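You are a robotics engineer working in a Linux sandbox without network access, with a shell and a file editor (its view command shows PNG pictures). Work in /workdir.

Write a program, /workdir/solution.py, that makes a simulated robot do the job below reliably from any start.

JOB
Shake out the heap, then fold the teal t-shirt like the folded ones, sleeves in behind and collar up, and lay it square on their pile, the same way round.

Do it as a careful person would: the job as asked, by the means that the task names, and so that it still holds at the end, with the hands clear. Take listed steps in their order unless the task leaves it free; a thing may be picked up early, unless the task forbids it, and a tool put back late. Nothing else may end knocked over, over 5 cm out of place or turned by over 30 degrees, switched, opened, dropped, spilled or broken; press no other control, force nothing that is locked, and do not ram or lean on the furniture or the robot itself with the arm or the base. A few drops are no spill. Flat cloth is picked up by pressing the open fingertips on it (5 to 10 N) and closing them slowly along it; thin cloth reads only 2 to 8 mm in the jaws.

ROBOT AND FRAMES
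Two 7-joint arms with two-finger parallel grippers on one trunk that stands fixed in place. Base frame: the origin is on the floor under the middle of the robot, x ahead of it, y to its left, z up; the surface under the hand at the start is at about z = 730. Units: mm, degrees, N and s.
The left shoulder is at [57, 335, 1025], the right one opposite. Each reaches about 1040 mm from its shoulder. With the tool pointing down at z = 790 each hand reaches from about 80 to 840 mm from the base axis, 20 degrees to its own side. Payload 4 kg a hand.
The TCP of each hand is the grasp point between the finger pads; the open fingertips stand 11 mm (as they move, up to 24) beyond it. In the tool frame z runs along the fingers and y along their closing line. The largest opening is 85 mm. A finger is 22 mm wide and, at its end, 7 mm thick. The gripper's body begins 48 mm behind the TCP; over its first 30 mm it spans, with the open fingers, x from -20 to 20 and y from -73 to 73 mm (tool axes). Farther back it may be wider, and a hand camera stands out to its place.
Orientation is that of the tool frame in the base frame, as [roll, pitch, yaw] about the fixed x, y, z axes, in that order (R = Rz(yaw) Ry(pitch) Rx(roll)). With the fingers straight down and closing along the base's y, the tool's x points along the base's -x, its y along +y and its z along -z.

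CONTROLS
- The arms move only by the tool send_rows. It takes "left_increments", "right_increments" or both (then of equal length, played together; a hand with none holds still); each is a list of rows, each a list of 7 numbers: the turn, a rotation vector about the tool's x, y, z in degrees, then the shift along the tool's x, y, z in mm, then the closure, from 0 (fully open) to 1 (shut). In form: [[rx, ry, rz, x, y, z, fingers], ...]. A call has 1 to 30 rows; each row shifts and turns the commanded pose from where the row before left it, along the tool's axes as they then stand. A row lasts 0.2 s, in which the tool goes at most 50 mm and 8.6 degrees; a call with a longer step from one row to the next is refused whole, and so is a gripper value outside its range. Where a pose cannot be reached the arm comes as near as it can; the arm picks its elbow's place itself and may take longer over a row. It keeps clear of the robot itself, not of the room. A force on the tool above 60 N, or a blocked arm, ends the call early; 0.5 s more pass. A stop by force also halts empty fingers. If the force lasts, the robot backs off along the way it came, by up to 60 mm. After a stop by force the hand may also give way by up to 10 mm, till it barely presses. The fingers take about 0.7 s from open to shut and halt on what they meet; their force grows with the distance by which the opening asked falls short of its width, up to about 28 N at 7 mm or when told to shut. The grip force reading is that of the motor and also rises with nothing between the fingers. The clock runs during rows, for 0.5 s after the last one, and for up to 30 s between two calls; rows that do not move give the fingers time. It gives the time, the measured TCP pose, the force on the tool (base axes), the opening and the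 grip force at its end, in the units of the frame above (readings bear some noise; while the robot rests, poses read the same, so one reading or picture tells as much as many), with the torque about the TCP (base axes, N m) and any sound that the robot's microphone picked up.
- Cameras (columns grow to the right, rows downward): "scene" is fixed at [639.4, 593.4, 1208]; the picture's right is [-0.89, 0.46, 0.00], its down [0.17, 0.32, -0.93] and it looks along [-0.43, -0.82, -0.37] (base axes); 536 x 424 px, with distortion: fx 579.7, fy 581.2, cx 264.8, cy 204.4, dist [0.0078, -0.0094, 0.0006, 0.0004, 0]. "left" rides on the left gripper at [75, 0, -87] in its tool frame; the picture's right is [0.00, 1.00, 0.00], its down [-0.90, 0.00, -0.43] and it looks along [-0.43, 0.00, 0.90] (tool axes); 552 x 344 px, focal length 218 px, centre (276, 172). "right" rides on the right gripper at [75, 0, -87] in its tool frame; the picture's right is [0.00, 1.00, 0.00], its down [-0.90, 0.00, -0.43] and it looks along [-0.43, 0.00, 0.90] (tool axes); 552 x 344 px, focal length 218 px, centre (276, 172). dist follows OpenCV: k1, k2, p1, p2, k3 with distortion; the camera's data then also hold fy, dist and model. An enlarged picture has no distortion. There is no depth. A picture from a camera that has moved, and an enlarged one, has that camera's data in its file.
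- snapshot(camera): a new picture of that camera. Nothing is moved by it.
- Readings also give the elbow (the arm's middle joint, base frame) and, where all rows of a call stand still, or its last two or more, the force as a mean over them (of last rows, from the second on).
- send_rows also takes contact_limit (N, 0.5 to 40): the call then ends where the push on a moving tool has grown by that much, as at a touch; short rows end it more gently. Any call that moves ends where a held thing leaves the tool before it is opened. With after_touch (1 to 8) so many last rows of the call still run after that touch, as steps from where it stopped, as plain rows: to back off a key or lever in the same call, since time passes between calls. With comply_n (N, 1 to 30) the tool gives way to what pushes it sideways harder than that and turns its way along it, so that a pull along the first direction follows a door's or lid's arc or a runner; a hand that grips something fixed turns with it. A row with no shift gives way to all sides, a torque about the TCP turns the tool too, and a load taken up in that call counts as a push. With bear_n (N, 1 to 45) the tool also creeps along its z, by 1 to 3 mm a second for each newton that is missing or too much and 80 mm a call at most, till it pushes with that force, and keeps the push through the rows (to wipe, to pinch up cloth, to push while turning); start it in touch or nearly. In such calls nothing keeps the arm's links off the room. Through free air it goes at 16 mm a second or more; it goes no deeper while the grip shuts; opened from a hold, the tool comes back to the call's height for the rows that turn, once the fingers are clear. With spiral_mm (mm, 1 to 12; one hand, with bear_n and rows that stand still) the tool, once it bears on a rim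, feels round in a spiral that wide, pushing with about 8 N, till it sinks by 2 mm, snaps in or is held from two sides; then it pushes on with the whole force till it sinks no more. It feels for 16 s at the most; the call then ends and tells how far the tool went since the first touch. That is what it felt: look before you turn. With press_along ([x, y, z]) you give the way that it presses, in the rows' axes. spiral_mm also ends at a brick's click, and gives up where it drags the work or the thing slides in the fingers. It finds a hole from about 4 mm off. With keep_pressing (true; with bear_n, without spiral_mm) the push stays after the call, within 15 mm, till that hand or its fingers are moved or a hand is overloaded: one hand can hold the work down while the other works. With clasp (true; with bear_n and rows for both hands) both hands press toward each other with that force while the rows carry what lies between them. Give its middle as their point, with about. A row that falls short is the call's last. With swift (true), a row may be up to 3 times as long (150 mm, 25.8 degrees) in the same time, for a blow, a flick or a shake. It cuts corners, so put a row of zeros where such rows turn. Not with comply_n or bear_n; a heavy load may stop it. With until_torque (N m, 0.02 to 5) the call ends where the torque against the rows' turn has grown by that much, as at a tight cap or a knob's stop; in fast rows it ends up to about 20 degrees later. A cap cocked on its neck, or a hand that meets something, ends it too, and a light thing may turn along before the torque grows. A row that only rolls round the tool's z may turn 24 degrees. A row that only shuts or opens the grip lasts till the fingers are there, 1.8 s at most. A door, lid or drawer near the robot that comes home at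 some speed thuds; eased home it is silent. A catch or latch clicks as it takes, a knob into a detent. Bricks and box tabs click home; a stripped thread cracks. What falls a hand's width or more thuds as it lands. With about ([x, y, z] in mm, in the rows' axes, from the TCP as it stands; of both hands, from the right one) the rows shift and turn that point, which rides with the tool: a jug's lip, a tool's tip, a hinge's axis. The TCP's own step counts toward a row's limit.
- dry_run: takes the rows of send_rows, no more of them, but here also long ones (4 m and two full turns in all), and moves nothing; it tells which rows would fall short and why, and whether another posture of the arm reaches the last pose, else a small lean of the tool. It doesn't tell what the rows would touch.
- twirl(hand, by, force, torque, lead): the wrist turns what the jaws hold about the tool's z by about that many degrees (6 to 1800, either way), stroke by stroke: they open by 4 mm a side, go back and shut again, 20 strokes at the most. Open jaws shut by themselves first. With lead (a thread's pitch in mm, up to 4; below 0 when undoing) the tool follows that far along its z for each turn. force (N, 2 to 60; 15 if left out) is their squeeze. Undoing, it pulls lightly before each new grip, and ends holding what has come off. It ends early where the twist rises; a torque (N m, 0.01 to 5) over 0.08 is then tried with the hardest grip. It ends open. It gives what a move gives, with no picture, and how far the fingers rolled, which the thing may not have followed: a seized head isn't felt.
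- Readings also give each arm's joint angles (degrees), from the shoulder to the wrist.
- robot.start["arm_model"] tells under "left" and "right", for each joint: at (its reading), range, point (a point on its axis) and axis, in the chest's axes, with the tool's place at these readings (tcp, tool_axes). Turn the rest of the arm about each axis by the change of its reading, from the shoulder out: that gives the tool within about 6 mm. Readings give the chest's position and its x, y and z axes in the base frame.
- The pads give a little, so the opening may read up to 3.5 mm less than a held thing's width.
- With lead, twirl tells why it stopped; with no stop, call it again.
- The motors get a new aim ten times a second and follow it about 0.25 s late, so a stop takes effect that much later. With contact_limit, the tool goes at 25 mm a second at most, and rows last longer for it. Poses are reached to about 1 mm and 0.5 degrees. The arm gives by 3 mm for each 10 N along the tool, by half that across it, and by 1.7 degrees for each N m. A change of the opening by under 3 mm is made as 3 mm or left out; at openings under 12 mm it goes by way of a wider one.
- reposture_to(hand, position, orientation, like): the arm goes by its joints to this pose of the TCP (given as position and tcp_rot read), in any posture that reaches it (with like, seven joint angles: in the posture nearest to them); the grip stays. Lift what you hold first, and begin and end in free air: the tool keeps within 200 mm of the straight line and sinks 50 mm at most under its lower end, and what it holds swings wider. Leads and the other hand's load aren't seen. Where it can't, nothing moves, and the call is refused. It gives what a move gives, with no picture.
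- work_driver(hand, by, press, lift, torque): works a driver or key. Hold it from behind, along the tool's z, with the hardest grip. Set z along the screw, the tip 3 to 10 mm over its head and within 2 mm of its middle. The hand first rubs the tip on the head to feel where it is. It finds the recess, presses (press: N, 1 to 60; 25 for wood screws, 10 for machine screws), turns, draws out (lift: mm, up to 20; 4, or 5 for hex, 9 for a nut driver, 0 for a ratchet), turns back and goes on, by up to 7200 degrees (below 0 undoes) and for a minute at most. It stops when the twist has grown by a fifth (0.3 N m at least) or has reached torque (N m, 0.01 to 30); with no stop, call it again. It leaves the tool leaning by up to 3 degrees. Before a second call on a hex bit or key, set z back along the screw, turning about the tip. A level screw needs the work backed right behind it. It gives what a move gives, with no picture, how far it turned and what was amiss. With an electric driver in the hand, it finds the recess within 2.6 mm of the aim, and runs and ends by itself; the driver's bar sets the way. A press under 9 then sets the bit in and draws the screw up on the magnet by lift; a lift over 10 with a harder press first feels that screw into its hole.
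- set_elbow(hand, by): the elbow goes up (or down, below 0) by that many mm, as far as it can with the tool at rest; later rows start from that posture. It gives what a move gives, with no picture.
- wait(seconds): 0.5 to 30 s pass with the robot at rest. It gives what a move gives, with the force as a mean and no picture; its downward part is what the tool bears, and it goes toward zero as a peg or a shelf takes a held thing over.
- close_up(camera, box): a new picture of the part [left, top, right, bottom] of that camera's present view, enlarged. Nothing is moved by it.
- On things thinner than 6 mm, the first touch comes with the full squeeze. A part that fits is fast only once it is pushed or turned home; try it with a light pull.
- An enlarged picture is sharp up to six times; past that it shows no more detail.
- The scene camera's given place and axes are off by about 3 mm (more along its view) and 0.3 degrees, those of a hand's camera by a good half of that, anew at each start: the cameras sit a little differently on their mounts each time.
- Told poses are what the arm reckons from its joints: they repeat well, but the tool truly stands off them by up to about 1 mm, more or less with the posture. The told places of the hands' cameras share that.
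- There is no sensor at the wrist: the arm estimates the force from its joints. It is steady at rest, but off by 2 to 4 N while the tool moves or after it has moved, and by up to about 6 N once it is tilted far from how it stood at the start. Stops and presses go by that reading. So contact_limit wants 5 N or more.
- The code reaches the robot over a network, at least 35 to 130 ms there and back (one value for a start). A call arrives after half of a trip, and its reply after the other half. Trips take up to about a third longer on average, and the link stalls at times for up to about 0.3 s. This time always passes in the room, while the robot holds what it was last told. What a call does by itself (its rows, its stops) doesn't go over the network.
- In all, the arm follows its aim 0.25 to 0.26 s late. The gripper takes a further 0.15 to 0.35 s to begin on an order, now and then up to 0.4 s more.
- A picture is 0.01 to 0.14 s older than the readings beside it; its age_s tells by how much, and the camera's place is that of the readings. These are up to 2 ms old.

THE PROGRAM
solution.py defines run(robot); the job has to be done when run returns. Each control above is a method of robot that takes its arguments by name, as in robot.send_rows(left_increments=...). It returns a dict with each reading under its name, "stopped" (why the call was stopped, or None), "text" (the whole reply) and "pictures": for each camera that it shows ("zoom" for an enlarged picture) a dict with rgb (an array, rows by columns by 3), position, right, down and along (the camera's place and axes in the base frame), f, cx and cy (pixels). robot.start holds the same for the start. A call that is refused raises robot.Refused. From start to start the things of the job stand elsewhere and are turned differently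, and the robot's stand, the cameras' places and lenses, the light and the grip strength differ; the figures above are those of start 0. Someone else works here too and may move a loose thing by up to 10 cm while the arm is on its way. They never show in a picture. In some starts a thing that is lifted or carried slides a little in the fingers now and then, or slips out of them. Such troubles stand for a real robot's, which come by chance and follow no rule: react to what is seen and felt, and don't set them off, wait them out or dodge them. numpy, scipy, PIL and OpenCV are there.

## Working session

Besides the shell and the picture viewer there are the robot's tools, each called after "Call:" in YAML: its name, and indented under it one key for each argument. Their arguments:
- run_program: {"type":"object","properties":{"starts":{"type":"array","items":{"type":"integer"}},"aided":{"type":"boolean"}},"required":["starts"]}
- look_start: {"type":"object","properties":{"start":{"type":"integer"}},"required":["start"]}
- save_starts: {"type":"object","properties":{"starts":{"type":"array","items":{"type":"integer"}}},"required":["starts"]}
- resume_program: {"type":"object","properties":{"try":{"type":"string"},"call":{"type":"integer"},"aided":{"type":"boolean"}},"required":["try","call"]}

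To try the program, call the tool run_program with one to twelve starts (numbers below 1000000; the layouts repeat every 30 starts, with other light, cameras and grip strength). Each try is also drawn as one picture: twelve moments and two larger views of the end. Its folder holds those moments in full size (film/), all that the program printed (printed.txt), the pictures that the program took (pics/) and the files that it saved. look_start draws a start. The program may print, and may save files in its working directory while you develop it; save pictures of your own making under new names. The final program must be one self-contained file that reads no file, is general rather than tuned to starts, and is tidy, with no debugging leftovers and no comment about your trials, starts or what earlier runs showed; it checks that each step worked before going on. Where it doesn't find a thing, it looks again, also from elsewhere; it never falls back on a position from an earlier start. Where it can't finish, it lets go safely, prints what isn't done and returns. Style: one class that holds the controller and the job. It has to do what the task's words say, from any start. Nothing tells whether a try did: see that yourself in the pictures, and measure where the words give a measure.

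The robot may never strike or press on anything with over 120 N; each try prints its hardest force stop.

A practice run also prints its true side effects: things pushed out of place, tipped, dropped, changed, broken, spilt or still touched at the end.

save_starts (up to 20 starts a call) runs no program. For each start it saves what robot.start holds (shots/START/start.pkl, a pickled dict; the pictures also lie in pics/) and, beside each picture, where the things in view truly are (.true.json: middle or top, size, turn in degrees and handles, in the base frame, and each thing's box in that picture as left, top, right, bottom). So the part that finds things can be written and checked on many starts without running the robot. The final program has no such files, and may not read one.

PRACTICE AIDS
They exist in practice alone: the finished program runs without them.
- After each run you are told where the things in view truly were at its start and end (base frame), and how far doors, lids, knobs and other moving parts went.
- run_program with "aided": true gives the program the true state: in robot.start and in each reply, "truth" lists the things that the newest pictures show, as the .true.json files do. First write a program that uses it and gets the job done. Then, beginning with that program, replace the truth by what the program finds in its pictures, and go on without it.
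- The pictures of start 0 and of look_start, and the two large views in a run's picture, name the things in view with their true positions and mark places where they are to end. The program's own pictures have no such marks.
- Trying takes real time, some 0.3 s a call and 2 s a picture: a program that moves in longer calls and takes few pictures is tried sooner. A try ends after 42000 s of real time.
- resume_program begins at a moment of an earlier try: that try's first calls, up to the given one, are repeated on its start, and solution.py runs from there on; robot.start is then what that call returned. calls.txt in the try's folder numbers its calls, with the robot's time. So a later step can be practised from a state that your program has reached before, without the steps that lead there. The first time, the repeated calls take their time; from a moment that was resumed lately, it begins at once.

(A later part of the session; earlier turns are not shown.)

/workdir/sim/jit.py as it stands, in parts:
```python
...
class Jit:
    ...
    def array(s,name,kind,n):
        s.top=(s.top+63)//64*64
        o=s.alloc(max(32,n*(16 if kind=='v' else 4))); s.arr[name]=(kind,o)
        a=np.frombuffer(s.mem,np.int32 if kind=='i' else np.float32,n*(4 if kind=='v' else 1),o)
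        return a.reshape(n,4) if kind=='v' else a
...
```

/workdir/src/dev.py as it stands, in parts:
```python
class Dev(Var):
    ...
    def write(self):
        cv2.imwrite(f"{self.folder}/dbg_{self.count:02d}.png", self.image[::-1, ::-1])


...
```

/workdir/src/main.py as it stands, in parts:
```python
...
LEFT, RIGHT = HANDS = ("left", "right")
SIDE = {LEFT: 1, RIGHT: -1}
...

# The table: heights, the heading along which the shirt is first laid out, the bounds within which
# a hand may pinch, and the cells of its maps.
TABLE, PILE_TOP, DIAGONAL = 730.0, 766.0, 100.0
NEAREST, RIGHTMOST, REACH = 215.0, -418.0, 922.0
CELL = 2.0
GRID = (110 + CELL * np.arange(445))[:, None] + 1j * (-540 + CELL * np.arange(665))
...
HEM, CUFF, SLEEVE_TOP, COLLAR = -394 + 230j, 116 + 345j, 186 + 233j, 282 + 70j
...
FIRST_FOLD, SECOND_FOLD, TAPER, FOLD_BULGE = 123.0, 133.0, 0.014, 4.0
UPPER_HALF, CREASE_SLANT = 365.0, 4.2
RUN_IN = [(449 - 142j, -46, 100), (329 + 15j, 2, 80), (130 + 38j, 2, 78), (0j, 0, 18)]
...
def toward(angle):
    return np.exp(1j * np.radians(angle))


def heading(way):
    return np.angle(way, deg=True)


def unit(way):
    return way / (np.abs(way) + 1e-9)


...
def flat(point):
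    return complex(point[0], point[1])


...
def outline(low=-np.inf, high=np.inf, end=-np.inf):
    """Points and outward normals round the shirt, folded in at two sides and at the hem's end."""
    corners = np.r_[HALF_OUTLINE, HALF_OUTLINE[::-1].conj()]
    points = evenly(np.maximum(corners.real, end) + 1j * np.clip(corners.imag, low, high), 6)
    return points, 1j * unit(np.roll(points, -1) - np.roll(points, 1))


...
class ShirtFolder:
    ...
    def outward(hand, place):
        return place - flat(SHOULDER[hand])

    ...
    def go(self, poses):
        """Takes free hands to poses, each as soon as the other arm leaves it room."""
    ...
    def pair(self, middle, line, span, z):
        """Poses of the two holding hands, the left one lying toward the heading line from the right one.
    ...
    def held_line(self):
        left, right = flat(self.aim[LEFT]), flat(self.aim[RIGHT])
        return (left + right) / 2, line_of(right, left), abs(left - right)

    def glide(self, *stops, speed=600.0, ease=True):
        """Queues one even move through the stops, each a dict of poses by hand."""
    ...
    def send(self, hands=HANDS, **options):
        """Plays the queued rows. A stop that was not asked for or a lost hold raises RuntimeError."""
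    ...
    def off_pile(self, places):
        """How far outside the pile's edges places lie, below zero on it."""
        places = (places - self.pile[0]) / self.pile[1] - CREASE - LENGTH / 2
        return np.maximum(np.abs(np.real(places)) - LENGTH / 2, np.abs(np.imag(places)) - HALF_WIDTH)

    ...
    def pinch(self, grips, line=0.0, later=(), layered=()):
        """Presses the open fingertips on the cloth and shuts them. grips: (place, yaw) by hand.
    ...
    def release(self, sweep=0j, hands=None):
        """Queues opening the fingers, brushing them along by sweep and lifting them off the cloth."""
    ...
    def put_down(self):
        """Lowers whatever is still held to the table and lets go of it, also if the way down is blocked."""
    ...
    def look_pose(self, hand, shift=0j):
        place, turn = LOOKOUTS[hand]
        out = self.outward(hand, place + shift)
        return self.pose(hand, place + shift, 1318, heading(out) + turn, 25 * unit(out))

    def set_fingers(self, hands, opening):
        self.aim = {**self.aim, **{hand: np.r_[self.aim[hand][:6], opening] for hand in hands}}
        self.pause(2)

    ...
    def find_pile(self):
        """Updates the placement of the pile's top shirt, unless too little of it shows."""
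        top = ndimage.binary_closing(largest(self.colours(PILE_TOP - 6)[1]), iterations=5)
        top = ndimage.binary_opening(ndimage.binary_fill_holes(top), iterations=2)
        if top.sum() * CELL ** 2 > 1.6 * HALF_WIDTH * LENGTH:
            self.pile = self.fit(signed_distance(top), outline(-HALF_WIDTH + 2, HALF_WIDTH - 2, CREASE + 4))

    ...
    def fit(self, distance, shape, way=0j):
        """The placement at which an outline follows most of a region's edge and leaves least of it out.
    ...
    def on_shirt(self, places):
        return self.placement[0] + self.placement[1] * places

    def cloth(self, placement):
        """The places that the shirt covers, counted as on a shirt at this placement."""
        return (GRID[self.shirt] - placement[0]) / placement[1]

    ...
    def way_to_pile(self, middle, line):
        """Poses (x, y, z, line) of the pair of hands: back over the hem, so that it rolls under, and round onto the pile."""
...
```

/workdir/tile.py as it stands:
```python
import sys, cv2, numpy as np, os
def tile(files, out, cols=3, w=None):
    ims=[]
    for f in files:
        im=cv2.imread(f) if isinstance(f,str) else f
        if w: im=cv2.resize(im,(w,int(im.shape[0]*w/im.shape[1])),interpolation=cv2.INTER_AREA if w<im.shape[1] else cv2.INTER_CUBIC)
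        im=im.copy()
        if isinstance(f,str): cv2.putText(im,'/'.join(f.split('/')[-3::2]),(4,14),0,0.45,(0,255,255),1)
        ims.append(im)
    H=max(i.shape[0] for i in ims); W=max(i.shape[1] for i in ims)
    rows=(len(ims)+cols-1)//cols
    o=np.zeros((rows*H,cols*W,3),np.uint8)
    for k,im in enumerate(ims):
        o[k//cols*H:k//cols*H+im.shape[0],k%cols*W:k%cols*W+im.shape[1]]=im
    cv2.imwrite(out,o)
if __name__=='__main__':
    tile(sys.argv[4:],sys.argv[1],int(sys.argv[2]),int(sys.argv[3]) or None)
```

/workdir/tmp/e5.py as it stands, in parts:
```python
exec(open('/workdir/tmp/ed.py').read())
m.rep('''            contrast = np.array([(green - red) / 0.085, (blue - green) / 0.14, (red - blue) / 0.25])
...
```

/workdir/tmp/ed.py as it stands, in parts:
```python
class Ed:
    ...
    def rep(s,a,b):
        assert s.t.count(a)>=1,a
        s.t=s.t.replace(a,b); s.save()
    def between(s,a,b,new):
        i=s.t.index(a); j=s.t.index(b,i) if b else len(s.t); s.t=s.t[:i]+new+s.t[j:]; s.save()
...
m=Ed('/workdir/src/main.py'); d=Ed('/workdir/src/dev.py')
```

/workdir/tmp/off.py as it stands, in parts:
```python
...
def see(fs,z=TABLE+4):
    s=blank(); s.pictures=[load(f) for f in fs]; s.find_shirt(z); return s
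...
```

```bash
cd /workdir; sed -n 660,1000p src/main.py
```

```text
    def hang_and_trail(self, height):
        """Lifts the shirt in the right hand, shakes it and draws it out on the table, up to a height of the hand.

        Gives its loose tip, the heading in which that points and the length from the hand to it.
        """
        top, end = 680 + 130j, 330 - 390j
        self.glide({RIGHT: self.pose(RIGHT, z=TABLE + 176)},
                   {RIGHT: self.pose(RIGHT, top, 1516, heading(self.outward(RIGHT, top)))}, speed=550)
        for shift, z in ((-40j, 1426), (0, 1516), (-40j, 1426), (0, 1516)):
            self.glide({RIGHT: self.pose(RIGHT, top + shift, z)}, ease=False)
        self.pause(2)
        self.glide({RIGHT: self.pose(RIGHT, end, TABLE + height, heading(self.outward(RIGHT, end)))}, speed=400)
        self.look([LEFT])
        cloth = GRID[self.shirt]
        tip = cloth[np.argmax(dot(cloth, top - end))]
        return tip, heading(top - end), abs(tip - end) + 0.55 * height

    def take_off_pile(self, place):
        """Pinches the shirt at a place on the pile and draws it onto the table."""
        self.go({RIGHT: self.look_pose(RIGHT, -250j)})
        self.pinch({LEFT: self.grip_near(LEFT, place, heading(self.outward(LEFT, place)))})
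        self.glide(*({LEFT: self.pose(LEFT, stop, TABLE + rise, heading(self.outward(LEFT, stop)))}
                     for stop, rise in ((place, 340), (560 + 0j, 340), (580 - 140j, 70))), speed=400)
        self.release()

    def lay_by_diagonal(self):
        """Hangs the shirt from its lowest tip till it hangs from corner to corner, and lays it down by these."""
        self.lays, self.collar_way, self.undone = [], 0j, "the heap is not shaken out"
        middle = GRID[self.shirt].mean()
        if self.off_pile(middle) < 0:
            self.take_off_pile(middle)
            return self.lay_by_diagonal
        inner = self.distance < max(-16 - 14 * self.mishaps, 0.8 * self.distance.min())
        cloth = GRID[inner & self.within_reach(RIGHT, GRID) & (self.off_pile(GRID) > 45)]
        tip = cloth[np.argmax(np.abs(cloth - middle))] if len(cloth) else middle
        self.go({LEFT: self.look_pose(LEFT)})
        self.pinch({RIGHT: self.grip_near(RIGHT, tip, heading(middle - tip), 400)})
        tip, way, length = self.hang_and_trail(86)
        for _ in range(4):
            self.release()
            self.pinch({RIGHT: self.grip_near(RIGHT, tip, way)})
            tip, way, length = self.hang_and_trail(206)
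            if length > 640:
                break
        self.pinch({LEFT: self.grip_near(LEFT, tip, way)}, way, [(450 + 0j, DIAGONAL, 700)])
        self.twist[RIGHT] = self.aim[RIGHT][3] - way
        self.hang_and_lay(400 - 405j, DIAGONAL, 440, length - 60, 800)
        return self.spread_out

    def hang_and_lay(self, end, line, drop, span, longest=None, sweep=0.0):
        """Lifts the shirt in both hands, shakes it and lays it down across the table, the right hand ending at end.

        The cloth hangs by drop. With longest the hands feel for the span, up to that, at which it is taut.
        """
        away, top = toward(line - 90) * np.sign(600 - end.real), TABLE + drop + 16
        start = end + (longest or span) / 2 * toward(line) + away * (drop + 25)
        self.carry(start - 200 * away, line, span, top - 20)
        span, last = self.pull_taut(longest) if longest else (span, span + 10)
        start = end + span / 2 * toward(line) + away * (drop + 25)
        for back, dip in ((70, 0), (180, 50)):
            self.glide(self.pair(start - back * away, line, span, top - dip), ease=False)
        self.glide(self.pair(start, line, span, top), speed=450, ease=False)
        self.pause(1)
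        middle = end + (span + last) / 4 * toward(line)
        self.glide(*(self.pair(middle + back * away, line, width, TABLE + rise)
                     for back, rise, width in ((26, 30, max(span, last)), (0, 9, last))), speed=400)
        self.release(-sweep * away)

    def pull_taut(self, longest):
        """Moves firm hands apart till the cloth between them pulls back. Gives spans at which it is taut and at ease."""
        self.send()
        (middle, line, span), z = self.held_line(), self.aim[RIGHT][2]
        if min(map(self.force, HANDS)) < FIRM:
            return span + 4, span
        self.settle()
        self.glide(self.pair(middle, line, longest, z), speed=50, ease=False)
        self.send(contact_limit=6)
        taut = self.held_line()[2]
        return max(taut - 10, span), max(taut - 35, span)

    def carry(self, middle, line, span, z):
        """Queues lifting the pair of hands and swinging them round to a pose."""
        start, (middle0, line0, span0) = dict(self.aim), self.held_line()
        stops = []
        for share in np.linspace(0, 1, 9)[1:]:
            across = share ** 1.5
            stop = self.pair(middle0 + across * (middle - middle0), line0 + across * (line - line0), span0 + share * (span - span0), z)
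            for hand, pose in stop.items():
                pose[2] += (1 - share) * (start[hand][2] - z)
                pose[3] += (1 - share) * (start[hand][3] - line0 - self.twist[hand])
            stops.append(stop)
        self.glide(*stops, speed=500)

    def take(self, grips, later, span, layered=()):
        """Pinches the shirt at two grips. Gives the span nearest to the wanted one that suits them."""
        self.pinch(grips, line_of(grips[RIGHT][0], grips[LEFT][0]), [(middle, line, span) for middle, line in later], layered)
        return np.clip(span, *(self.held_line()[2] + np.array([-40, 70]))) - 4

    def lay_by(self, grips, end, line, drop, span, sweep, fold=False):
        """Takes the shirt at two grips and lays it down anew. For a fold it is held by both layers and drawn taut."""
        middle = end + span / 2 * toward(line)
        span = self.take(grips, [(middle + along * np.sign(600 - end.real), line) for along in (0, drop)], span, [LEFT] * fold)
        held = self.held_line()[2]
        self.hang_and_lay(end, line, drop, held + 11 if fold else span, fold and held + 55, sweep)

    def clear_of_pile(self, end, line, span):
        """Moves the right hand's last place to the right till the left hand ends beside the pile."""
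        ends = end - 10j * np.arange(16)
        return ends[np.argmax(np.r_[self.off_pile(ends + span * toward(line))[:-1] > 50, True])]

    def tips(self, corner):
        """The two tips of the cloth that stand for a corner of the fitted outline and its mirror image."""
        cloth, tips = GRID[self.shirt], []
        for place in (corner, corner.conjugate()):
            offsets = cloth - self.on_shirt(place)
            tips.append(cloth[np.argmax(dot(offsets, self.placement[1] * unit(place + 80)) - 0.3 * np.abs(offsets))])
        return tips

    def turns_face_up(self, right, left):
        """Whether the shirt, held at these places and laid down toward the robot, comes to lie face up."""
        face_up = self.lays[-1:] == ["shoulders"] or self.face_up()
        return face_up == (dot(self.on_shirt(-60) - right, -1j * (left - right)) > 0)

    def shows_print(self, middle, line, top):
        """Whether the scene camera sees the print on the shirt that hangs below this line."""
        self.send()
        picture = self.robot.snapshot(camera="scene")["pictures"]["scene"]
        along, down = np.meshgrid(np.arange(-200, 200, 4), np.arange(40, 400, 4))
        rgb = cv2.remap(np.float32(picture["rgb"]), pixels_of(picture, middle + along * toward(line), top - down), None, cv2.INTER_LINEAR)
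        area = ((rgb[..., 0] > 2 * rgb[..., 2]) & (rgb[..., 0] > 50)).sum() * 4 ** 2
        return area > 1200

    def lay_by_shoulders(self, shoulders):
        """Hangs the shirt from its shoulders, sees where its front is and lays it down with that up."""
        grips = self.two_grips(*sorted(shoulders, key=np.imag))
        if not grips:
            return False
        near, middle, far, top = 250 - 110j, 490 - 110j, 870 - 110j, TABLE + 596
        sight = heading(flat(self.robot.start["pictures"]["scene"]["position"]) - middle)
        line = sight + (38 if sight < 90 else -38)
        span = self.take(grips, [(middle, line), (near, 90), (far, 90)], abs(grips[LEFT][0] - grips[RIGHT][0]) + 12)
        self.carry(middle, line, span, top)
        front_is_far = self.shows_print(middle, line, top) == (line > sight)
        self.hang_and_lay((near if front_is_far else far) - 0.5j * span, 90, 580, span)
        self.collar_way = -1 + 0j if front_is_far else 1 + 0j
        self.lays.append("shoulders")
        return True

    def loose_corners(self):
        """The likely corners of the hem after a lay by the diagonal: the one that hung down, and the held end nearer to it."""
        cloth = GRID[self.shirt]
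        apex, *ends = (cloth[np.argmax(dot(cloth, toward(DIAGONAL + turn)))] for turn in (-90, 0, 180))
        return apex, min(ends, key=lambda end: abs(end - apex))

    def lay_by_hem(self, corners):
        """Hangs the shirt from the corners of its hem and lays it down in the direction that brings it face up."""
        right, left = sorted(corners, key=np.imag)
        grips = self.two_grips(right, left, 90, inset=5)
        drop = np.abs(((GRID[self.shirt] - right) / unit(left - right)).imag).max()
        if not grips or abs(left - right) < 240 or drop < 420:
            return False
        if not self.collar_way or self.turns_face_up(right, left):
            self.lay_by(grips, self.clear_of_pile(232 - 215j, 78, 440), 78, 660, 412, 20)
            self.collar_way = toward(-12)
        else:
            self.lay_by(grips, 925 - 250j, 97, 650, 412, 20)
            self.collar_way = toward(187)
        self.lays.append("hem")
        return True

    def check_ends(self):
        """Swaps the ends taken for collar and hem in the last lay if the print shows near the wrong one."""
        along = dot(GRID, self.collar_way)
        middle = (along[self.shirt].min() + along[self.shirt].max()) / 2
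        if self.lays and self.ink.sum() * CELL ** 2 > 3000 and along[self.ink].mean() < middle - 40:
            self.collar_way *= -1
            self.lays[-1] = "shoulders" if self.lays[-1] == "hem" else "hem"

    def spread_out(self):
        """Makes the first fold if the shirt lies open and face up. Else lays it anew, or begins again if that does not help."""
        self.undone = "the shirt does not lie open and smooth"
        self.check_ends()
        collar, shape = self.find_collar(clear=self.lays[-1:] == ["shoulders"]), outline()
        self.placement = self.fit(self.distance, shape, self.collar_way)
        gaps, beyond = self.misfit(shape)
        body_open = (np.abs(gaps[shape[0].real < -30]) < 25).mean() > 0.6 and beyond < 90
        neck, shoulders = self.on_shirt(COLLAR.real), self.on_shirt(np.array([SLEEVE_TOP, SLEEVE_TOP.conjugate()]))
        if body_open:
            self.collar_way = self.placement[1]
            collar_shows = collar and abs(collar[0].mean() - neck) < 45
            top_open = collar_shows or np.abs(gaps[shape[0].real > 240]).max() < 30
            sleeves_show = gaps.max() < 135
            if top_open and sleeves_show and self.face_up() and self.fold_first_side(collar[0].mean() if collar_shows else neck):
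                return self.fold_second_side
        if not body_open or collar and sample(self.distance, shoulders).max() > 45:
            shoulders = collar[1] if collar else self.find_top_edge()
        if len(self.lays) < (8 if self.face_up() else 5) and self.lay_anew(shoulders, body_open):
            return self.spread_out
        return self.lay_by_diagonal()

    def lay_anew(self, shoulders, body_open):
        """Lays the shirt by the end that shows best, but not twice running by the hem. Tells whether it could."""
        hem_due = self.lays[-1:] != ["hem"]
        hem = self.tips(HEM) if self.collar_way else self.loose_corners()
        return (hem_due and body_open and self.lay_by_hem(hem)
                or shoulders is not None and self.lay_by_shoulders(shoulders)
                or hem_due and self.lay_by_hem(hem)
                or self.collar_way and self.lay_by_shoulders(self.tips(SLEEVE_TOP)))

    # ------------------------------------------------------------------ folding

    def fold_grips(self, width):
        """Grips at both ends of a fold line, the right hand's at the shoulder."""
        ends = [self.on_shirt(along + 1j * (width + np.sign(width) * TAPER * along)) for along in (275, HEM.real - 30)]
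        grips = self.two_grips(*ends, inset=5, track=self.placement[1])
        return grips and {**grips, LEFT: (grips[LEFT][0] + 9 * self.placement[1], grips[LEFT][1])}

    def fold_first_side(self, neck):
        """Hangs the face-up shirt from a fold line and lays it down with that side under it, if it lies smooth enough."""
        along = np.arange(HEM.real + 50, HEM.real + 170, 15)
        widths = [np.median(self.edge_at(side, along)) for side in (1, -1)]
        hem = self.on_shirt(HEM.real + 0.5j * (widths[0] - widths[1]))
        if abs(sum(widths) - 2 * HEM.imag - 8) > 26:
            return False
        axis = unit(neck - hem)
        self.placement = (neck - COLLAR.real * axis, axis)
        grips = self.fold_grips(-FIRST_FOLD)
        length = abs(grips[LEFT][0] - grips[RIGHT][0]) if grips else 0
        if not 582 < length < 666:
            return False
        self.undone = "the sides are not folded in"
        self.lay_by(grips, 450 - 400j, 90, FIRST_FOLD + CUFF.imag, length, 30, fold=True)
        return True

    def square_up(self, middle, slant):
        """Puts the placement's middle line at this distance from where it was, and at this slant."""
        self.placement = (self.on_shirt(1j * middle), self.placement[1] * unit(1 + 1j * slant))

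    def neck_offset(self):
        """How far the collar's middle lies to the side of the placement's middle line, or None if no collar shows."""
        collar, (origin, axis) = self.find_collar(), self.placement
        return ((collar[0].mean() - origin) / axis).imag if collar else None

    def fold_second_side(self):
        """Lifts the far fold line till the side beyond it hangs, and lays it back with that side under it."""
        edge = FIRST_FOLD + FOLD_BULGE
        self.placement = self.fit(self.distance, outline(-edge), -1j)
        width, slant, stray = self.straight_edge(-1)
        self.square_up(edge - width, slant)
        grips = self.fold_grips(SECOND_FOLD)
        rumpled = stray > 20 or np.ptp(self.edge_at(1, np.arange(HEM.real + 50, -40, 12))) > 40
        if rumpled or abs(width - edge) > 18 or abs(self.neck_offset() or 0) > 25 or not self.face_up() or not grips:
            return self.lay_by_diagonal()
        line, inward = line_of(grips[RIGHT][0], grips[LEFT][0]), -1j * self.placement[1]
        self.pinch(grips, line, [(self.on_shirt(-60 - 90j), line, 600)], [LEFT])
        middle, line, span = self.held_line()
        self.glide(*(self.pair(middle + shift * inward + gain / 2 * toward(line), line, span + gain, TABLE + rise)
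                     for shift, rise, gain in ((30, 25, 0), (225, 230, 15))), speed=350)
        taut, eased = self.pull_taut(span + 55)
        self.glide(*(self.pair(middle + shift * inward + 8 * toward(line), line, width, TABLE + rise)
                     for shift, rise, width in ((35, 30, taut), (12, 8, eased))), speed=300)
        self.release(-30 * inward)
        return self.lay_on_pile

    def way_to_pile(self, middle, line):
        """Poses (x, y, z, line) of the pair of hands: back over the hem, so that it rolls under, and round onto the pile."""
        axis, (origin, way) = self.placement[1], self.pile
        keys = [(middle + place * axis, line, TABLE + rise) for place, rise in ((245, 108), (-185 + 20j, 118))]
        keys += [(origin + way * (COLLAR.real - UPPER_HALF + 21 + place), heading(way) + 90 + turn, PILE_TOP + rise) for place, turn, rise in RUN_IN]
        keys = np.array([(place.real, place.imag, z, turned) for place, turned, z in keys])
        walked = np.r_[0, np.cumsum(np.linalg.norm(np.diff(keys[:, :3], axis=0), axis=1))]
        return PchipInterpolator(walked, keys)(np.linspace(0, walked[-1], 25))

    def lay_on_pile(self):
        """Lifts the strip at its crease, so that it doubles, and draws it onto the pile with the collar trailing."""
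        self.placement = self.fit(self.distance, outline(-FIRST_FOLD - FOLD_BULGE, SECOND_FOLD), -1j)
        widths, slants, strays = zip(*(self.straight_edge(side) for side in (1, -1)))
        self.square_up((widths[0] - widths[1]) / 2, np.mean(slants))
        if max(strays) > 18 or abs(sum(widths) - FIRST_FOLD - SECOND_FOLD - 2 * FOLD_BULGE) > 22 or not self.face_up():
            return self.lay_by_diagonal()
        self.undone = "the shirt does not lie square on the pile"
        axis, middle = self.placement[1], self.on_shirt(self.cloth(self.placement).real.max() - UPPER_HALF)
        line, span = heading(axis) + 90 + CREASE_SLANT, sum(widths) - 82
        path = self.way_to_pile(middle, line)
        grips = {hand: (middle + SIDE[hand] * span / 2 * toward(line), line) for hand in HANDS}
        self.pinch(grips, line, [(flat(key), key[3], span) for key in path[::6]], HANDS)
        span = self.held_line()[2] + 10
        self.glide(*(self.pair(middle + along * axis, line, span, TABLE + rise) for along, rise in ((17, 25), (122, 78), (245, 108))), speed=300)
        self.glide(*(self.pair(flat(key), key[3], span, key[2]) for key in path), speed=400)
        self.release(-30 * self.pile[1])
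        return self.check_pile

    def packet_fault(self):
        """What is wrong with the folded shirt as it lies on the pile, or None."""
        self.find_shirt(PILE_TOP + 14)
        self.placement = self.pile
        cloth, neck = self.cloth(self.pile), self.neck_offset()
        edges = np.array([self.edge_at(side, np.arange(CREASE + 30, 220, 10)) for side in (1, -1)])
        usual, widest = np.percentile(edges, 70, axis=1), np.array([cloth.imag.max(), -cloth.imag.min()])
        errors = np.r_[edges.min(axis=1) - HALF_WIDTH, widest - HALF_WIDTH, cloth.real.min() - CREASE, cloth.real.max() - COLLAR.real]
        bare = ndimage.binary_opening(self.colours(PILE_TOP - 6)[1] & (self.distance > 25), iterations=2)
        if not self.face_up() or neck is None or abs(neck - (usual[0] - usual[1]) / 2) > 25:
            return "the collar does not show in the middle on top"
        if np.abs(errors).max() > 23 or bare.any():
            return "the shirt does not lie square on the pile"
        if (widest - usual).max() > 15:
            return "a part of the shirt sticks out"
        return None

    def check_pile(self):
        """Looks straight down on the pile. Begins anew if the shirt does not lie neatly on it and there is time left."""
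        middle = self.pile[0] + self.pile[1] * (CREASE + LENGTH / 2)
        self.look([LEFT], middle - 80 * unit(self.outward(LEFT, middle)) - LOOKOUTS[LEFT][0])
        self.undone = self.packet_fault()
        return self.lay_by_diagonal if self.undone and self.state["clock"] < LAST_REDO else None

    # ------------------------------------------------------------------ the job

    def work(self):
        """Takes step after step, each from a fresh look. One that fails is tried again, and then the work begins anew."""
        step, trouble = self.lay_by_diagonal, ""
        while step and self.mishaps < 8 and self.state["clock"] < LAST_STEP:
            try:
                self.survey()
                step, self.mishaps, trouble = step(), 0, ""
                self.send()
            except self.troubles as error:
                trouble, self.mishaps = f" ({error})", self.mishaps + 1
                self.put_down()
                if self.mishaps > 2:
                    step = self.lay_by_diagonal
        if self.undone:
            print(f"Not done: {self.undone}{trouble}.")


def run(robot):
    ShirtFolder(robot).work()
```

```bash
cd /workdir; cat tmp/reachp.py; cat tmp/seq2.py; ls runs/018_start140 runs/018_start140/pics | head -80; cat runs/018_start140/printed.txt; sed -n 60,110p runs/018_start140/calls.txt
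```

```text
from replay import *
piles={int(k):v for k,v in json.load(open('/workdir/sim/piles.json')).items()}
res=[]
for k,(x,y,a) in piles.items():
    s=Off('/workdir/runs/018_start140'); way=toward(a); s.pile=(complex(x,y)-way*(CREASE+LENGTH/2),way); s.placement=(580-140j,-1j); s.twist={LEFT:0,RIGHT:0}
    path=s.way_to_pile(580-45j,4.2); far=[]; 
    for key in path:
        p=s.pair(flat(key),key[3],190,key[2]); J=s.joints(RIGHT,p[RIGHT]); z=s.frame(RIGHT,p[RIGHT]).apply([0,0,1])
        far.append((np.linalg.norm(p[RIGHT][:3]-SHOULDER[RIGHT]),np.linalg.norm(J[3]-J[1]),np.degrees(np.arccos(-z[2])),s.clearance(p)))
    far=np.array(far); res.append((far[:,0].max(),k,x,y,a,far[:,1].max().round(),far[:,2].max().round(),far[:,3].min().round(),far[-1,0].round()))
for r in sorted(res)[::-1][:12]: print(round(r[0]),*r[1:])
from off import *
import sys
run=sys.argv[1]; ims=[]; cols=int(sys.argv[3]) if len(sys.argv)>3 else 7
for n in eval(sys.argv[2]):
    d=f'/workdir/runs/{run}_start{n}'
    snaps=[float(l.split()[1]) for l in open(d+'/calls.txt') if 'snapshot' in l]
    fs=sorted(glob.glob(d+'/pics/*.png'))[3:]; assert len(fs)==len(snaps),(len(fs),len(snaps))
    i=0
    while i<len(fs):
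        f=fs[i]; t=snaps[i]
        if 'scene' in f: i+=1; continue
        two='left' in f and i+1<len(fs) and 'right' in fs[i+1]
        s=blank(); s.pictures=[load(g) for g in fs[i:i+1+two]]; i+=1+two
        if not two and len(sys.argv)<5 and s.pictures[0]['position'][1]<360 and abs(s.pictures[0]['position'][1]-330)<3: continue
        im=top(s); im=np.clip(255*(im/255.)**.8,0,255).astype('u1')
        im=cv2.resize(im[::-1,::-1][20:420,60:650],None,fx=.42,fy=.42,interpolation=cv2.INTER_AREA); cv2.putText(im,f'{n} {t:.0f}s {f[-13:-4].strip("/")}',(3,14),0,.45,(0,0,255),1); ims.append(im)
print(len(ims)); tile(ims,'a.png',cols)
runs/018_start140:
calls.txt
film
film.png
pics
printed.txt
solution.py

runs/018_start140/pics:
000_left.json
000_left.png
000_right.json
000_right.png
000_scene.json
000_scene.png
005_left.json
005_left.png
006_right.json
006_right.png
013_left.json
013_left.png
023_left.json
023_left.png
038_left.json
038_left.png
039_right.json
039_right.png
048_scene.json
048_scene.png
055_left.json
055_left.png
056_right.json
056_right.png
069_left.json
069_left.png
070_right.json
070_right.png
086_left.json
086_left.png
087_right.json
087_right.png
101_left.json
101_left.png
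102_right.json
102_right.png
117_left.json
117_left.png
118_right.json
118_right.png
120_left.json
120_left.png
122_left.json
122_left.png
123_right.json
123_right.png
130_left.json
130_left.png
131_right.json
131_right.png
137_left.json
137_left.png
138_right.json
138_right.png
145_left.json
145_left.png
146_right.json
146_right.png
152_left.json
152_left.png
153_right.json
153_right.png
160_left.json
160_left.png
161_right.json
161_right.png
167_left.json
167_left.png
168_right.json
168_right.png
175_left.json
Not done: the heap is not shaken out (there is no cloth to pinch).
60 207.5 s reposture_to
61 208.9 s send_rows
62 209.0 s snapshot
63 209.0 s snapshot
64 215.9 s reposture_to
65 220.7 s reposture_to
66 222.1 s send_rows
67 224.9 s send_rows
68 226.8 s send_rows
69 228.2 s send_rows
70 232.9 s send_rows
71 237.8 s reposture_to
72 245.1 s reposture_to
73 247.3 s send_rows
74 247.3 s snapshot
75 247.3 s snapshot
76 251.8 s reposture_to
77 255.6 s reposture_to
78 256.9 s send_rows
79 260.1 s send_rows
80 261.4 s send_rows
81 262.6 s send_rows
82 265.9 s send_rows
83 273.6 s send_rows
84 283.4 s send_rows
85 286.7 s reposture_to
86 290.5 s reposture_to
87 292.0 s send_rows
88 292.0 s snapshot
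89 292.1 s snapshot
90 294.0 s reposture_to
91 294.1 s snapshot
92 295.8 s reposture_to
93 295.9 s snapshot
94 295.9 s snapshot
95 296.9 s send_rows
96 299.0 s send_rows
97 300.7 s reposture_to
98 302.4 s reposture_to
99 303.9 s send_rows
100 303.9 s snapshot
101 304.0 s snapshot
102 304.9 s send_rows
103 307.0 s send_rows
104 308.7 s reposture_to
105 310.5 s reposture_to
106 312.0 s send_rows
107 312.0 s snapshot
108 312.0 s snapshot
109 313.1 s send_rows
110 315.0 s send_rows
```

View /workdir/runs/018_start140/film.png

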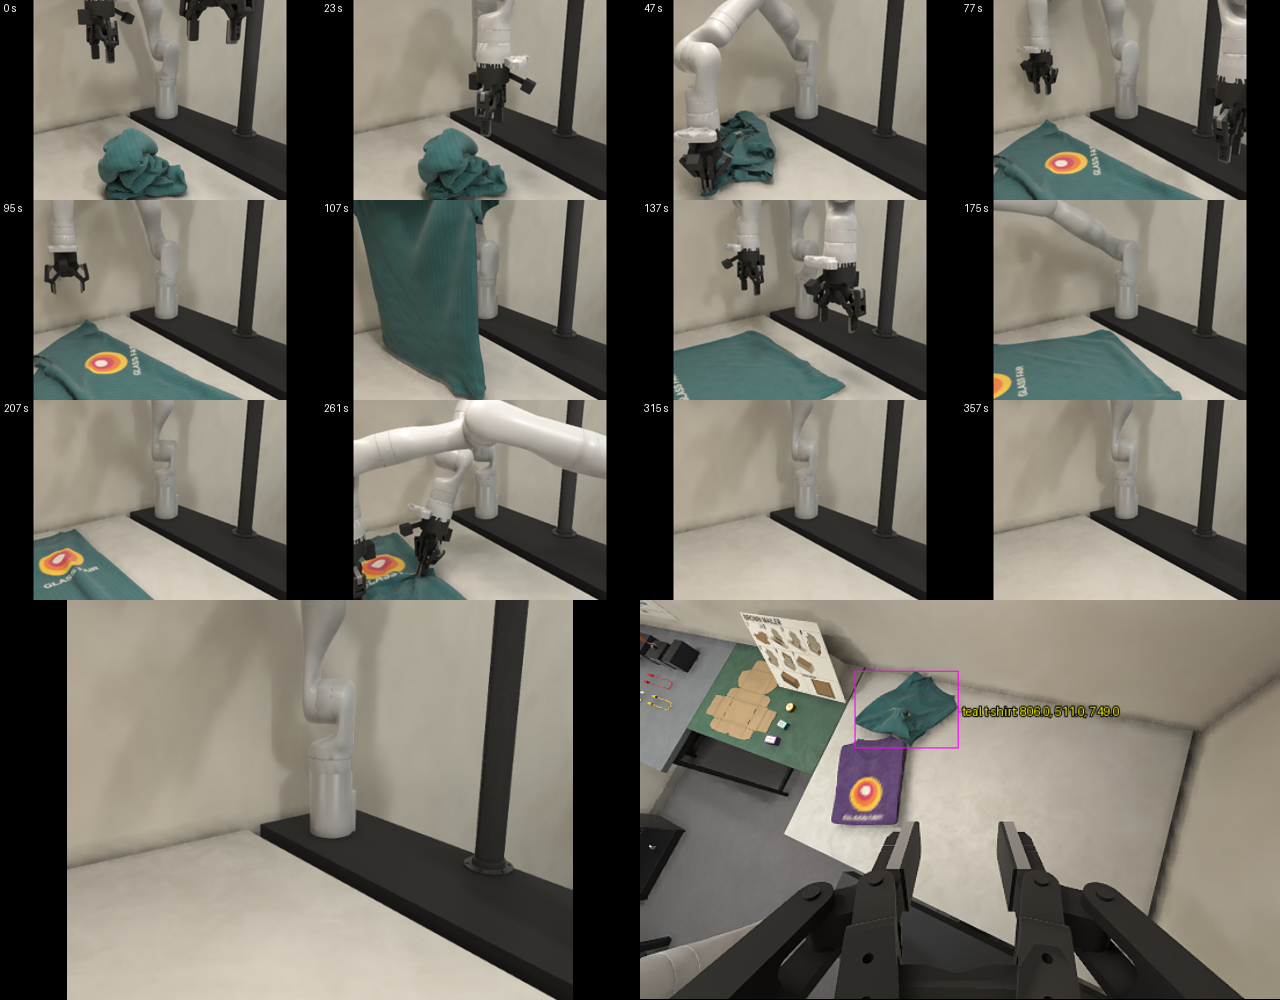

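```bash
cd /workdir; ls runs/018_start140/film; cat sim/piles.json; echo; cat sim/fl.py; ls sim; cat tmp/ed.py
```

```text
00_0s.png
01_23s.png
02_47s.png
03_77s.png
04_95s.png
05_107s.png
06_137s.png
07_175s.png
08_207s.png
09_261s.png
10_315s.png
11_357s.png
{"0": [466.0, 400.0, 4.0], "1": [446.0, 415.0, 4.0], "2": [512.0, 457.0, -5.0], "3": [389.0, 443.0, 1.0], "4": [419.0, 481.0, -1.0], "5": [476.0, 394.0, -18.0], "6": [457.0, 441.0, 14.0], "7": [463.0, 459.0, -13.0], "8": [425.0, 383.0, 5.0], "10": [474.0, 523.0, 22.0], "11": [459.0, 427.0, 1.0], "12": [477.0, 464.0, -3.0], "13": [432.0, 460.0, 7.0], "14": [507.0, 475.0, 20.0], "15": [494.0, 388.0, 2.0], "16": [430.0, 422.0, 8.0], "17": [458.0, 455.0, 15.0], "18": [506.0, 417.0, 20.0], "19": [406.0, 495.0, 4.0], "20": [516.0, 516.0, 20.0], "21": [462.0, 501.0, -6.0], "22": [475.0, 404.0, -12.0], "23": [457.0, 446.0, -11.0], "24": [469.0, 419.0, -14.0], "25": [513.0, 521.0, -8.0], "26": [474.0, 443.0, -15.0], "27": [491.0, 498.0, -1.0], "28": [464.0, 526.0, 10.0], "29": [474.0, 487.0, 17.0], "9": [467.0, 491.0, -16.0]}
from go import *
def prep(r,s):
    r.lay_flat(np.array([650,-100])+r.rs.uniform(-10,10,2),-12+r.rs.uniform(-3,3),True); s.collar_way=1+0j
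    real=s.lay_by_diagonal
    def first(): s.lay_by_diagonal=real; return s.spread_out()
    s.lay_by_diagonal=first; G['LAST_STEP']=float(os.environ.get('T',130)); G['LAST_REDO']=float(os.environ.get('R',0))
    if os.environ.get('R'): f=s.packet_fault; s.packet_fault=lambda:f() or 'forced'
    s.work()
for n in eval(sys.argv[1]): episode(n,prep=prep,heap=False,cloth=dict(bend=11),film=bool(os.environ.get('R')))
cloth.py
es.py
f4.py
f5.py
film3.py
fl.py
free.py
fv.py
go.py
heaps
jit.py
one.py
op.py
par.sh
piles.json
robot.py
sh.py
st.py
t1.py
t2.py
three.py
two.py
uu.py
x1.py
x2.py
class Ed:
    def __init__(s,p): s.p=p; s.t=open(p).read()
    def rep(s,a,b):
        assert s.t.count(a)>=1,a
        s.t=s.t.replace(a,b); s.save()
    def between(s,a,b,new):
        i=s.t.index(a); j=s.t.index(b,i) if b else len(s.t); s.t=s.t[:i]+new+s.t[j:]; s.save()
    def save(s): open(s.p,'w').write(s.t)
m=Ed('/workdir/src/main.py'); d=Ed('/workdir/src/dev.py')
```

```bash
cd /workdir/tmp; cat replay.py; cat off.py; sed -n 1,200p ../sim/go.py; cat meas.py
```

```text
from off import *
import sys,pickle
def looks16(d):
    snaps=[float(l.split()[1]) for l in open(d+'/calls.txt') if 'snapshot' in l]
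    fs=sorted(glob.glob(d+'/pics/*.png'))[3:]; out=[]; i=0
    while i<len(fs):
        f=fs[i]
        if 'left' in f and i+1<len(fs) and 'right' in fs[i+1]: out.append(dict(t=snaps[i],fs=fs[i:i+2],scene=None,single=0)); i+=2; continue
        if 'scene' in f: out[-1]['scene']=f
        else: out[-1]['single']+=1
        i+=1
    return out
def loadscene(f):
    p=load(f); return p
class Off(ShirtFolder):
    def __init__(s,d):
        s.pile=s.placement=None; s.mishaps=0; s.lays=[]; s.collar_way=0j; s.aim={h:np.array([0,0,0,0,0,0,85.]) for h in HANDS}; s.twist={}
        s.robot=type('R',(),{'start':{'pictures':{'scene':load(d+'/pics/000_scene.png')}},'snapshot':lambda r,camera:{'pictures':{'scene':load(s.look_['scene'] or d+'/pics/000_scene.png')}}})()
    def send(s,*a,**k): pass
    def carry(s,*a): pass
    def take(s,grips,later,span,layered=()): s.grips=grips; s.act='S'; return span
    def hang_and_lay(s,end,*a): s.act+='n' if end.real<600 else 'f'
    def lay_by(s,grips,end,*a,fold=False): s.grips=grips; s.act='F' if fold else 'Hn' if end.real<600 else 'Hf'
    def lay_by_diagonal(s): s.lays,s.collar_way,s.act=[],0j,'D'; return s.spread_out
    def fold_second_side(s):
        s.act='F2'
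        if s.look_['single']: return s.lay_by_diagonal()
        return s.lay_on_pile
    def lay_on_pile(s):
        s.act='P'
        if s.look_['single']: return s.lay_by_diagonal()
        return None
if __name__=='__main__':
    run=sys.argv[1]; ims=[]; S=[]
    for n in eval(sys.argv[2]):
        d=f'/workdir/runs/{run}_start{n}'; s=Off(d); step=s.lay_by_diagonal
        for L in looks16(d):
            if step is None: break
            if (n,round(L['t'])) in ((121,402),(121,442)): step=s.spread_out
            s.look_=L; s.pictures=[load(f) for f in L['fs']]; s.find_shirt(TABLE+4); s.find_pile(); s.grips={}
            spread=step==s.spread_out; before=(list(s.lays),s.collar_way); step=step()
            if not spread: continue
            S.append((n,L,before,s.act))
            col=s.find_collar(); area=s.shirt.sum()*4/1000
            print(n,round(L['t']),before[0][-1:],len(before[0]),'area',round(area),'collar',col is not None,'ink',s.ink.sum()*4,'>',s.act,'span',s.grips and round(abs(s.grips[LEFT][0]-s.grips[RIGHT][0])),'real',('D' if L['single'] else 'S' if L['scene'] else 'H/F'),flush=True)
            im=top(s); im=np.clip(255*(im/255.)**.75,0,255).astype('u1')
            for g in s.grips.values(): mark(im,g[0],(255,255,255),9); mark(im,g[0],(0,0,255),10)
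            if col: mark(im,col[0],(0,255,255),4)
            im=cv2.resize(im[::-1,::-1][20:420,175:650],None,fx=.62,fy=.62,interpolation=cv2.INTER_AREA); cv2.putText(im,f'{n} {L["t"]:.0f} > {s.act}',(3,14),0,.5,(0,0,255),1); ims.append(im)
    tile(ims,'a.png',6); pickle.dump(S,open(f'st_{run}_{sys.argv[3] if len(sys.argv)>3 else 0}.pkl','wb'))
import sys,glob,cv2,json,re,numpy as np
sys.path.insert(0,'/workdir')
from tile import tile
G={}; exec(compile(open('/workdir/src/main.py').read(),'/workdir/src/main.py','exec'),G); globals().update({k:v for k,v in G.items() if not k.startswith('__')})
def load(f):
    p=json.load(open(f[:-4]+'.json')); p={k:(np.array(v) if isinstance(v,list) else v) for k,v in p.items()}; p['rgb']=cv2.imread(f)[:,:,::-1].copy(); return p
def looks(d):
    """(left,right files, truth dict) of each two-hand look"""
    out=[]
    for f in sorted(glob.glob(d+'/pics/*_left.png'))[1:]:
        k=int(f[-12:-9]); r=f'{d}/pics/{k+1:03d}_right.png'
        try: p=json.load(open(f[:-4]+'.json')); q=json.load(open(r[:-4]+'.json'))
        except: continue
        if p['position'][2]>1300 and q['position'][2]>1300: out.append((f,r))
    T=[eval(l.split('truth ',1)[1]) for l in open(d+'/log.txt') if 'truth {' in l and 'own_corners' in l and 'lies_open' in l]
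    return out,T
def blank():
    s=object.__new__(ShirtFolder); s.pile=None; s.mishaps=0; s.lays=0; s.collar_way=0j; return s
def see(fs,z=TABLE+4):
    s=blank(); s.pictures=[load(f) for f in fs]; s.find_shirt(z); return s
def top(s,z=TABLE+3):
    total,weight=0,1e-6
    clear=cv2.fillPoly(np.ones((344,552),np.float32),[FINGERS_IN_VIEW,FINGERS_IN_VIEW*[-1,1]+[552,0]],0)
    for p in s.pictures:
        px=pixels_of(p,GRID,z); w=(cv2.remap(clear,px,None,cv2.INTER_LINEAR)>.99)*(600/np.hypot(abs(GRID-flat(p['position'])),600))**8
        rgb=cv2.remap(np.float32(p['rgb']),px,None,cv2.INTER_CUBIC); total=total+w[...,None]*rgb*225/np.percentile(rgb,80,axis=(0,1)); weight=weight+w[...,None]
    return np.ascontiguousarray(np.clip(total/weight,0,255).astype('u1')[:,:,::-1])
def mark(im,places,col,r=3):
    for m in np.ravel(places): cv2.circle(im,tuple(int(v) for v in cell(m)[::-1]),r,col,1)
import sys, os, shutil, time, traceback
os.environ['OMP_NUM_THREADS']=os.environ['OPENBLAS_NUM_THREADS']='1'
from robot import *
cv2.setNumThreads(1)
G={}; exec(compile(open('/workdir/src/main.py').read(),'/workdir/src/main.py','exec'),G); exec(compile(open('/workdir/src/var.py').read(),'var','exec'),G); exec(compile(open('/workdir/src/dev.py').read(),'dev','exec'),G)
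def episode(n,film=False,prep=None,top=1,**kw):
    d=f'/workdir/tmp/sim/{n}'; shutil.rmtree(d,ignore_errors=True); os.makedirs(d); G['Dev'].folder=d
    r=Robot(n,out=film or None,**kw); s=G[os.environ.get('CLS','Dev')](r); t=time.time(); note=r.note; r.note=lambda m:(s.log('   ##',m),r.warn.append(m))
    def few(f):
        def call(*a):
            keep,r.layers=r.layers,top
            try: return f(*a)
            finally: r.layers=keep
        return call
    s.lay_by_diagonal=few(s.lay_by_diagonal); s.lay_by_shoulders=few(s.lay_by_shoulders)
    try: (prep or (lambda r,s:s.work()))(r,s)
    except Exception: traceback.print_exc()
    if not os.environ.get('Q'): print(n,r.judge(),f'{time.time()-t:.0f}s',[w[:60] for w in r.warn][:6],flush=True)
    if film: r.save_film(d+'/film.png')
    return r,s
if __name__=='__main__':
    for n in eval(sys.argv[1]): episode(n,**eval(sys.argv[2] if len(sys.argv)>2 else '{}'))
from off import *
import sys
piles={int(k):v for k,v in json.load(open('/workdir/sim/piles.json')).items()}
run=sys.argv[1]
for n in eval(sys.argv[2]):
    d=f'/workdir/runs/{run}_start{n}'; x,y,a=piles[n%30][:3]; c=complex(x,y); ax=toward(a)
    # the pile's own top shirt, as seen in the first look
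    L=sorted(glob.glob(d+'/pics/*_left.png')); R=sorted(glob.glob(d+'/pics/*_right.png'))
    s=blank(); s.pictures=[load(L[1]),load(R[1])]
    top_=ndimage.binary_opening(ndimage.binary_fill_holes(ndimage.binary_closing(largest(s.colours(PILE_TOP-6)[1]),iterations=5)),iterations=2)
    p=(GRID[top_]-c)/ax; P=np.array([p.imag.max(),-p.imag.min(),p.real.max(),-p.real.min()])
    s.pictures=[load(L[-1])]; s.find_shirt(780); s.placement=(c,ax); q=s.cloth(s.placement); Q=np.array([q.imag.max(),-q.imag.min(),q.real.max(),-q.real.min()])
    al=np.arange(-150,130,5); E=np.array([s.edge_at(sd,al) for sd in (1,-1)])
    out=[]
    for e in E:
        sl,b=stats.siegelslopes(e,al); out.append((e-b-sl*al).max())
    med=np.median(E,1); neck=s.neck_offset(); N=np.array([143,143,186,186])
    print(n,'pile',P.round(),'| edges vs seen pile',(Q-P).round(),'vs nominal',(Q-N).round(),'| size',(Q[0]+Q[1]).round(),(Q[2]+Q[3]).round(),'| min side',(E.min(1)-143).round(),'| out of line',np.round(out),'beyond median',(Q[:2]-med).round(),'| collar off',neck and round(neck-(med[0]-med[1])/2))
```

```bash
cd /workdir; cat > tmp/e20.py <<'EOF'
exec(open('/workdir/tmp/ed.py').read())
m.rep('''NEAREST, RIGHTMOST, REACH = 215.0, -418.0, 922.0
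''','''NEAREST, RIGHTMOST, REACH, STRETCH = 215.0, -418.0, 922.0, 1005.0
''')
m.rep('''# The table: heights, the heading along which the shirt is first laid out, the bounds within which
# a hand may pinch, and the cells of its maps.''','''# The table: heights, the heading along which the shirt is first laid out, the bounds within which
# a hand may pinch, how far out it may carry, and the cells of its maps.''')
m.between('    def way_to_pile(self','    def lay_on_pile','''    def way_to_pile(self, middle, line, span):
        """Poses (x, y, z, line) of the pair of hands: back over the hem, so that it rolls under, and round onto the pile.

        The way is drawn in where it leads beyond the right arm's reach.
        """
        axis, (origin, way) = self.placement[1], self.pile
        keys = [(middle + place * axis, line, TABLE + rise) for place, rise in ((245, 108), (-185 + 20j, 118))]
        keys += [(origin + way * (COLLAR.real - UPPER_HALF + 21 + place), heading(way) + 90 + turn, PILE_TOP + rise) for place, turn, rise in RUN_IN]
        keys = np.array([(place.real, place.imag, z, turned) for place, turned, z in keys])
        walked = np.r_[0, np.cumsum(np.linalg.norm(np.diff(keys[:, :3], axis=0), axis=1))]
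        path = PchipInterpolator(walked, keys)(np.linspace(0, walked[-1], 25))
        for key in path:
            out = self.outward(RIGHT, flat(key) - span / 2 * toward(key[3]))
            excess = max(abs(out) - STRETCH, 0) * unit(out)
            key[:2] -= excess.real, excess.imag
        return path

''')
m.rep('path = self.way_to_pile(middle, line)','path = self.way_to_pile(middle, line, span)')
EOF
python3 tmp/e20.py
cd tmp; cat > p140.py <<'EOF'
from off import *
d='/workdir/runs/018_start140'
s=see([d+'/pics/069_left.png',d+'/pics/070_right.png']); s.find_pile(); print(s.pile)
for a,b in ((86,87),):
    s=see([d+f'/pics/{a:03d}_left.png',d+f'/pics/{b:03d}_right.png']); s.find_pile(); print(s.pile)
    s.placement=s.fit(s.distance, outline(-FIRST_FOLD - FOLD_BULGE, SECOND_FOLD), -1j); print(s.placement, s.cloth(s.placement).real.max())
EOF
python3 p140.py; sed -i 's/way_to_pile(580-45j,4.2)/way_to_pile(580-45j,4.2,190)/' reachp.py; python3 reachp.py
```

```text
(np.complex128(415.13891502486746+482.33206471685526j), np.complex128(0.9409163363130271+0.3386391118274301j))
(np.complex128(414.95521524462595+482.2990540525619j), np.complex128(0.9407323099157389+0.3391499979074124j))
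(np.complex128(570.90271697968-139.28291734777983j), np.complex128(0.00995868723538935-0.9999504110447417j)) 287.43081763099275
1021 20 516.0 516.0 20.0 728.0 62.0 168.0 817.0
1021 14 507.0 475.0 20.0 728.0 62.0 167.0 778.0
1021 10 474.0 523.0 22.0 728.0 62.0 165.0 805.0
1020 28 464.0 526.0 10.0 725.0 61.0 171.0 819.0
1020 29 474.0 487.0 17.0 727.0 62.0 169.0 778.0
1003 18 506.0 417.0 20.0 728.0 57.0 166.0 729.0
986 25 513.0 521.0 -8.0 722.0 51.0 169.0 867.0
982 17 458.0 455.0 15.0 726.0 51.0 167.0 747.0
979 27 491.0 498.0 -1.0 722.0 50.0 167.0 823.0
968 6 457.0 441.0 14.0 726.0 48.0 165.0 736.0
947 2 512.0 457.0 -5.0 722.0 43.0 167.0 802.0
946 21 462.0 501.0 -6.0 721.0 42.0 167.0 829.0
```

```bash
cd /workdir; python3 - <<'EOF'
t=open('src/main.py').read()
t=t[:t.index('def run(robot):')]+'''
class Spy:
    def __init__(s,r): s.r=r; s.Refused=r.Refused; s.start=r.start
    def __getattr__(s,k):
        f=getattr(s.r,k)
        def g(**kw):
            o=f(**kw)
            if k!='snapshot':
                print(k,len(kw.get('right_increments',[])),'swift' if kw.get('swift') else '','clock',o['clock'],'stopped',o['stopped'],'L',o['left_position'],'R',o['right_position'],'RJ',o['right_joint angles'],'LJ',o['left_joint angles'])
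                print('     text:',[l for l in o['text'].splitlines() if not l.startswith(('left_','right_','chest','clock'))])
            return o
        return g
class T(ShirtFolder):
    def squeeze(s,hands,openings): s.set_fingers(hands,10); s.send()
    def check_hold(s): pass
    def holds_layers(s,h): return True
    def width(s,h): return 5
    def force(s,h): return 20
    def floor(s,place,margin=0.0): return PILE_TOP if s.off_pile(place)<margin else TABLE+25
    def tail(s):
        s.pile=(415+482.3j,0.9407+0.3391j); s.placement=(571-139j,0.00996-0.99995j)
        axis, middle = s.placement[1], s.on_shirt(287.4 - UPPER_HALF)
        line, span = heading(axis) + 90 + CREASE_SLANT, 182
        path = s.way_to_pile(middle, line, span)
        grips = {hand: (middle + SIDE[hand] * span / 2 * toward(line), line) for hand in HANDS}
        s.pinch(grips, line, [(flat(key), key[3], span) for key in path[::6]], HANDS)
        span = s.held_line()[2] + 10
        s.glide(*(s.pair(middle + along * axis, line, span, TABLE + rise) for along, rise in ((17, 40), (122, 78), (245, 108))), speed=300)
        s.glide(*(s.pair(flat(key), key[3], span, key[2]) for key in path), speed=400)
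        s.release(-30 * s.pile[1])
        for i,row in enumerate(s.queue): print('row',i,{h:row[h][[0,1,2,3,6]].round().tolist() for h in HANDS})
        s.send()
def run(robot):
    global STRETCH
    s=T(Spy(robot))
    for STRETCH in (2000,1005):
        print('==== stretch',STRETCH)
        try:
            s.go({h:s.look_pose(h) for h in HANDS}); s.tail()
        except Exception as e:
            print('error',repr(e)); s.put_down()
    raise RuntimeError('arm test only')
'''
open('solution.py','w').write(t)
EOF
python3 -c "import ast;ast.parse(open('/workdir/solution.py').read())"; head -5 runs/018_start140/calls.txt
```

```text
1 8.9 s reposture_to
2 17.5 s reposture_to
3 17.5 s snapshot
4 17.6 s snapshot
5 23.0 s reposture_to
```

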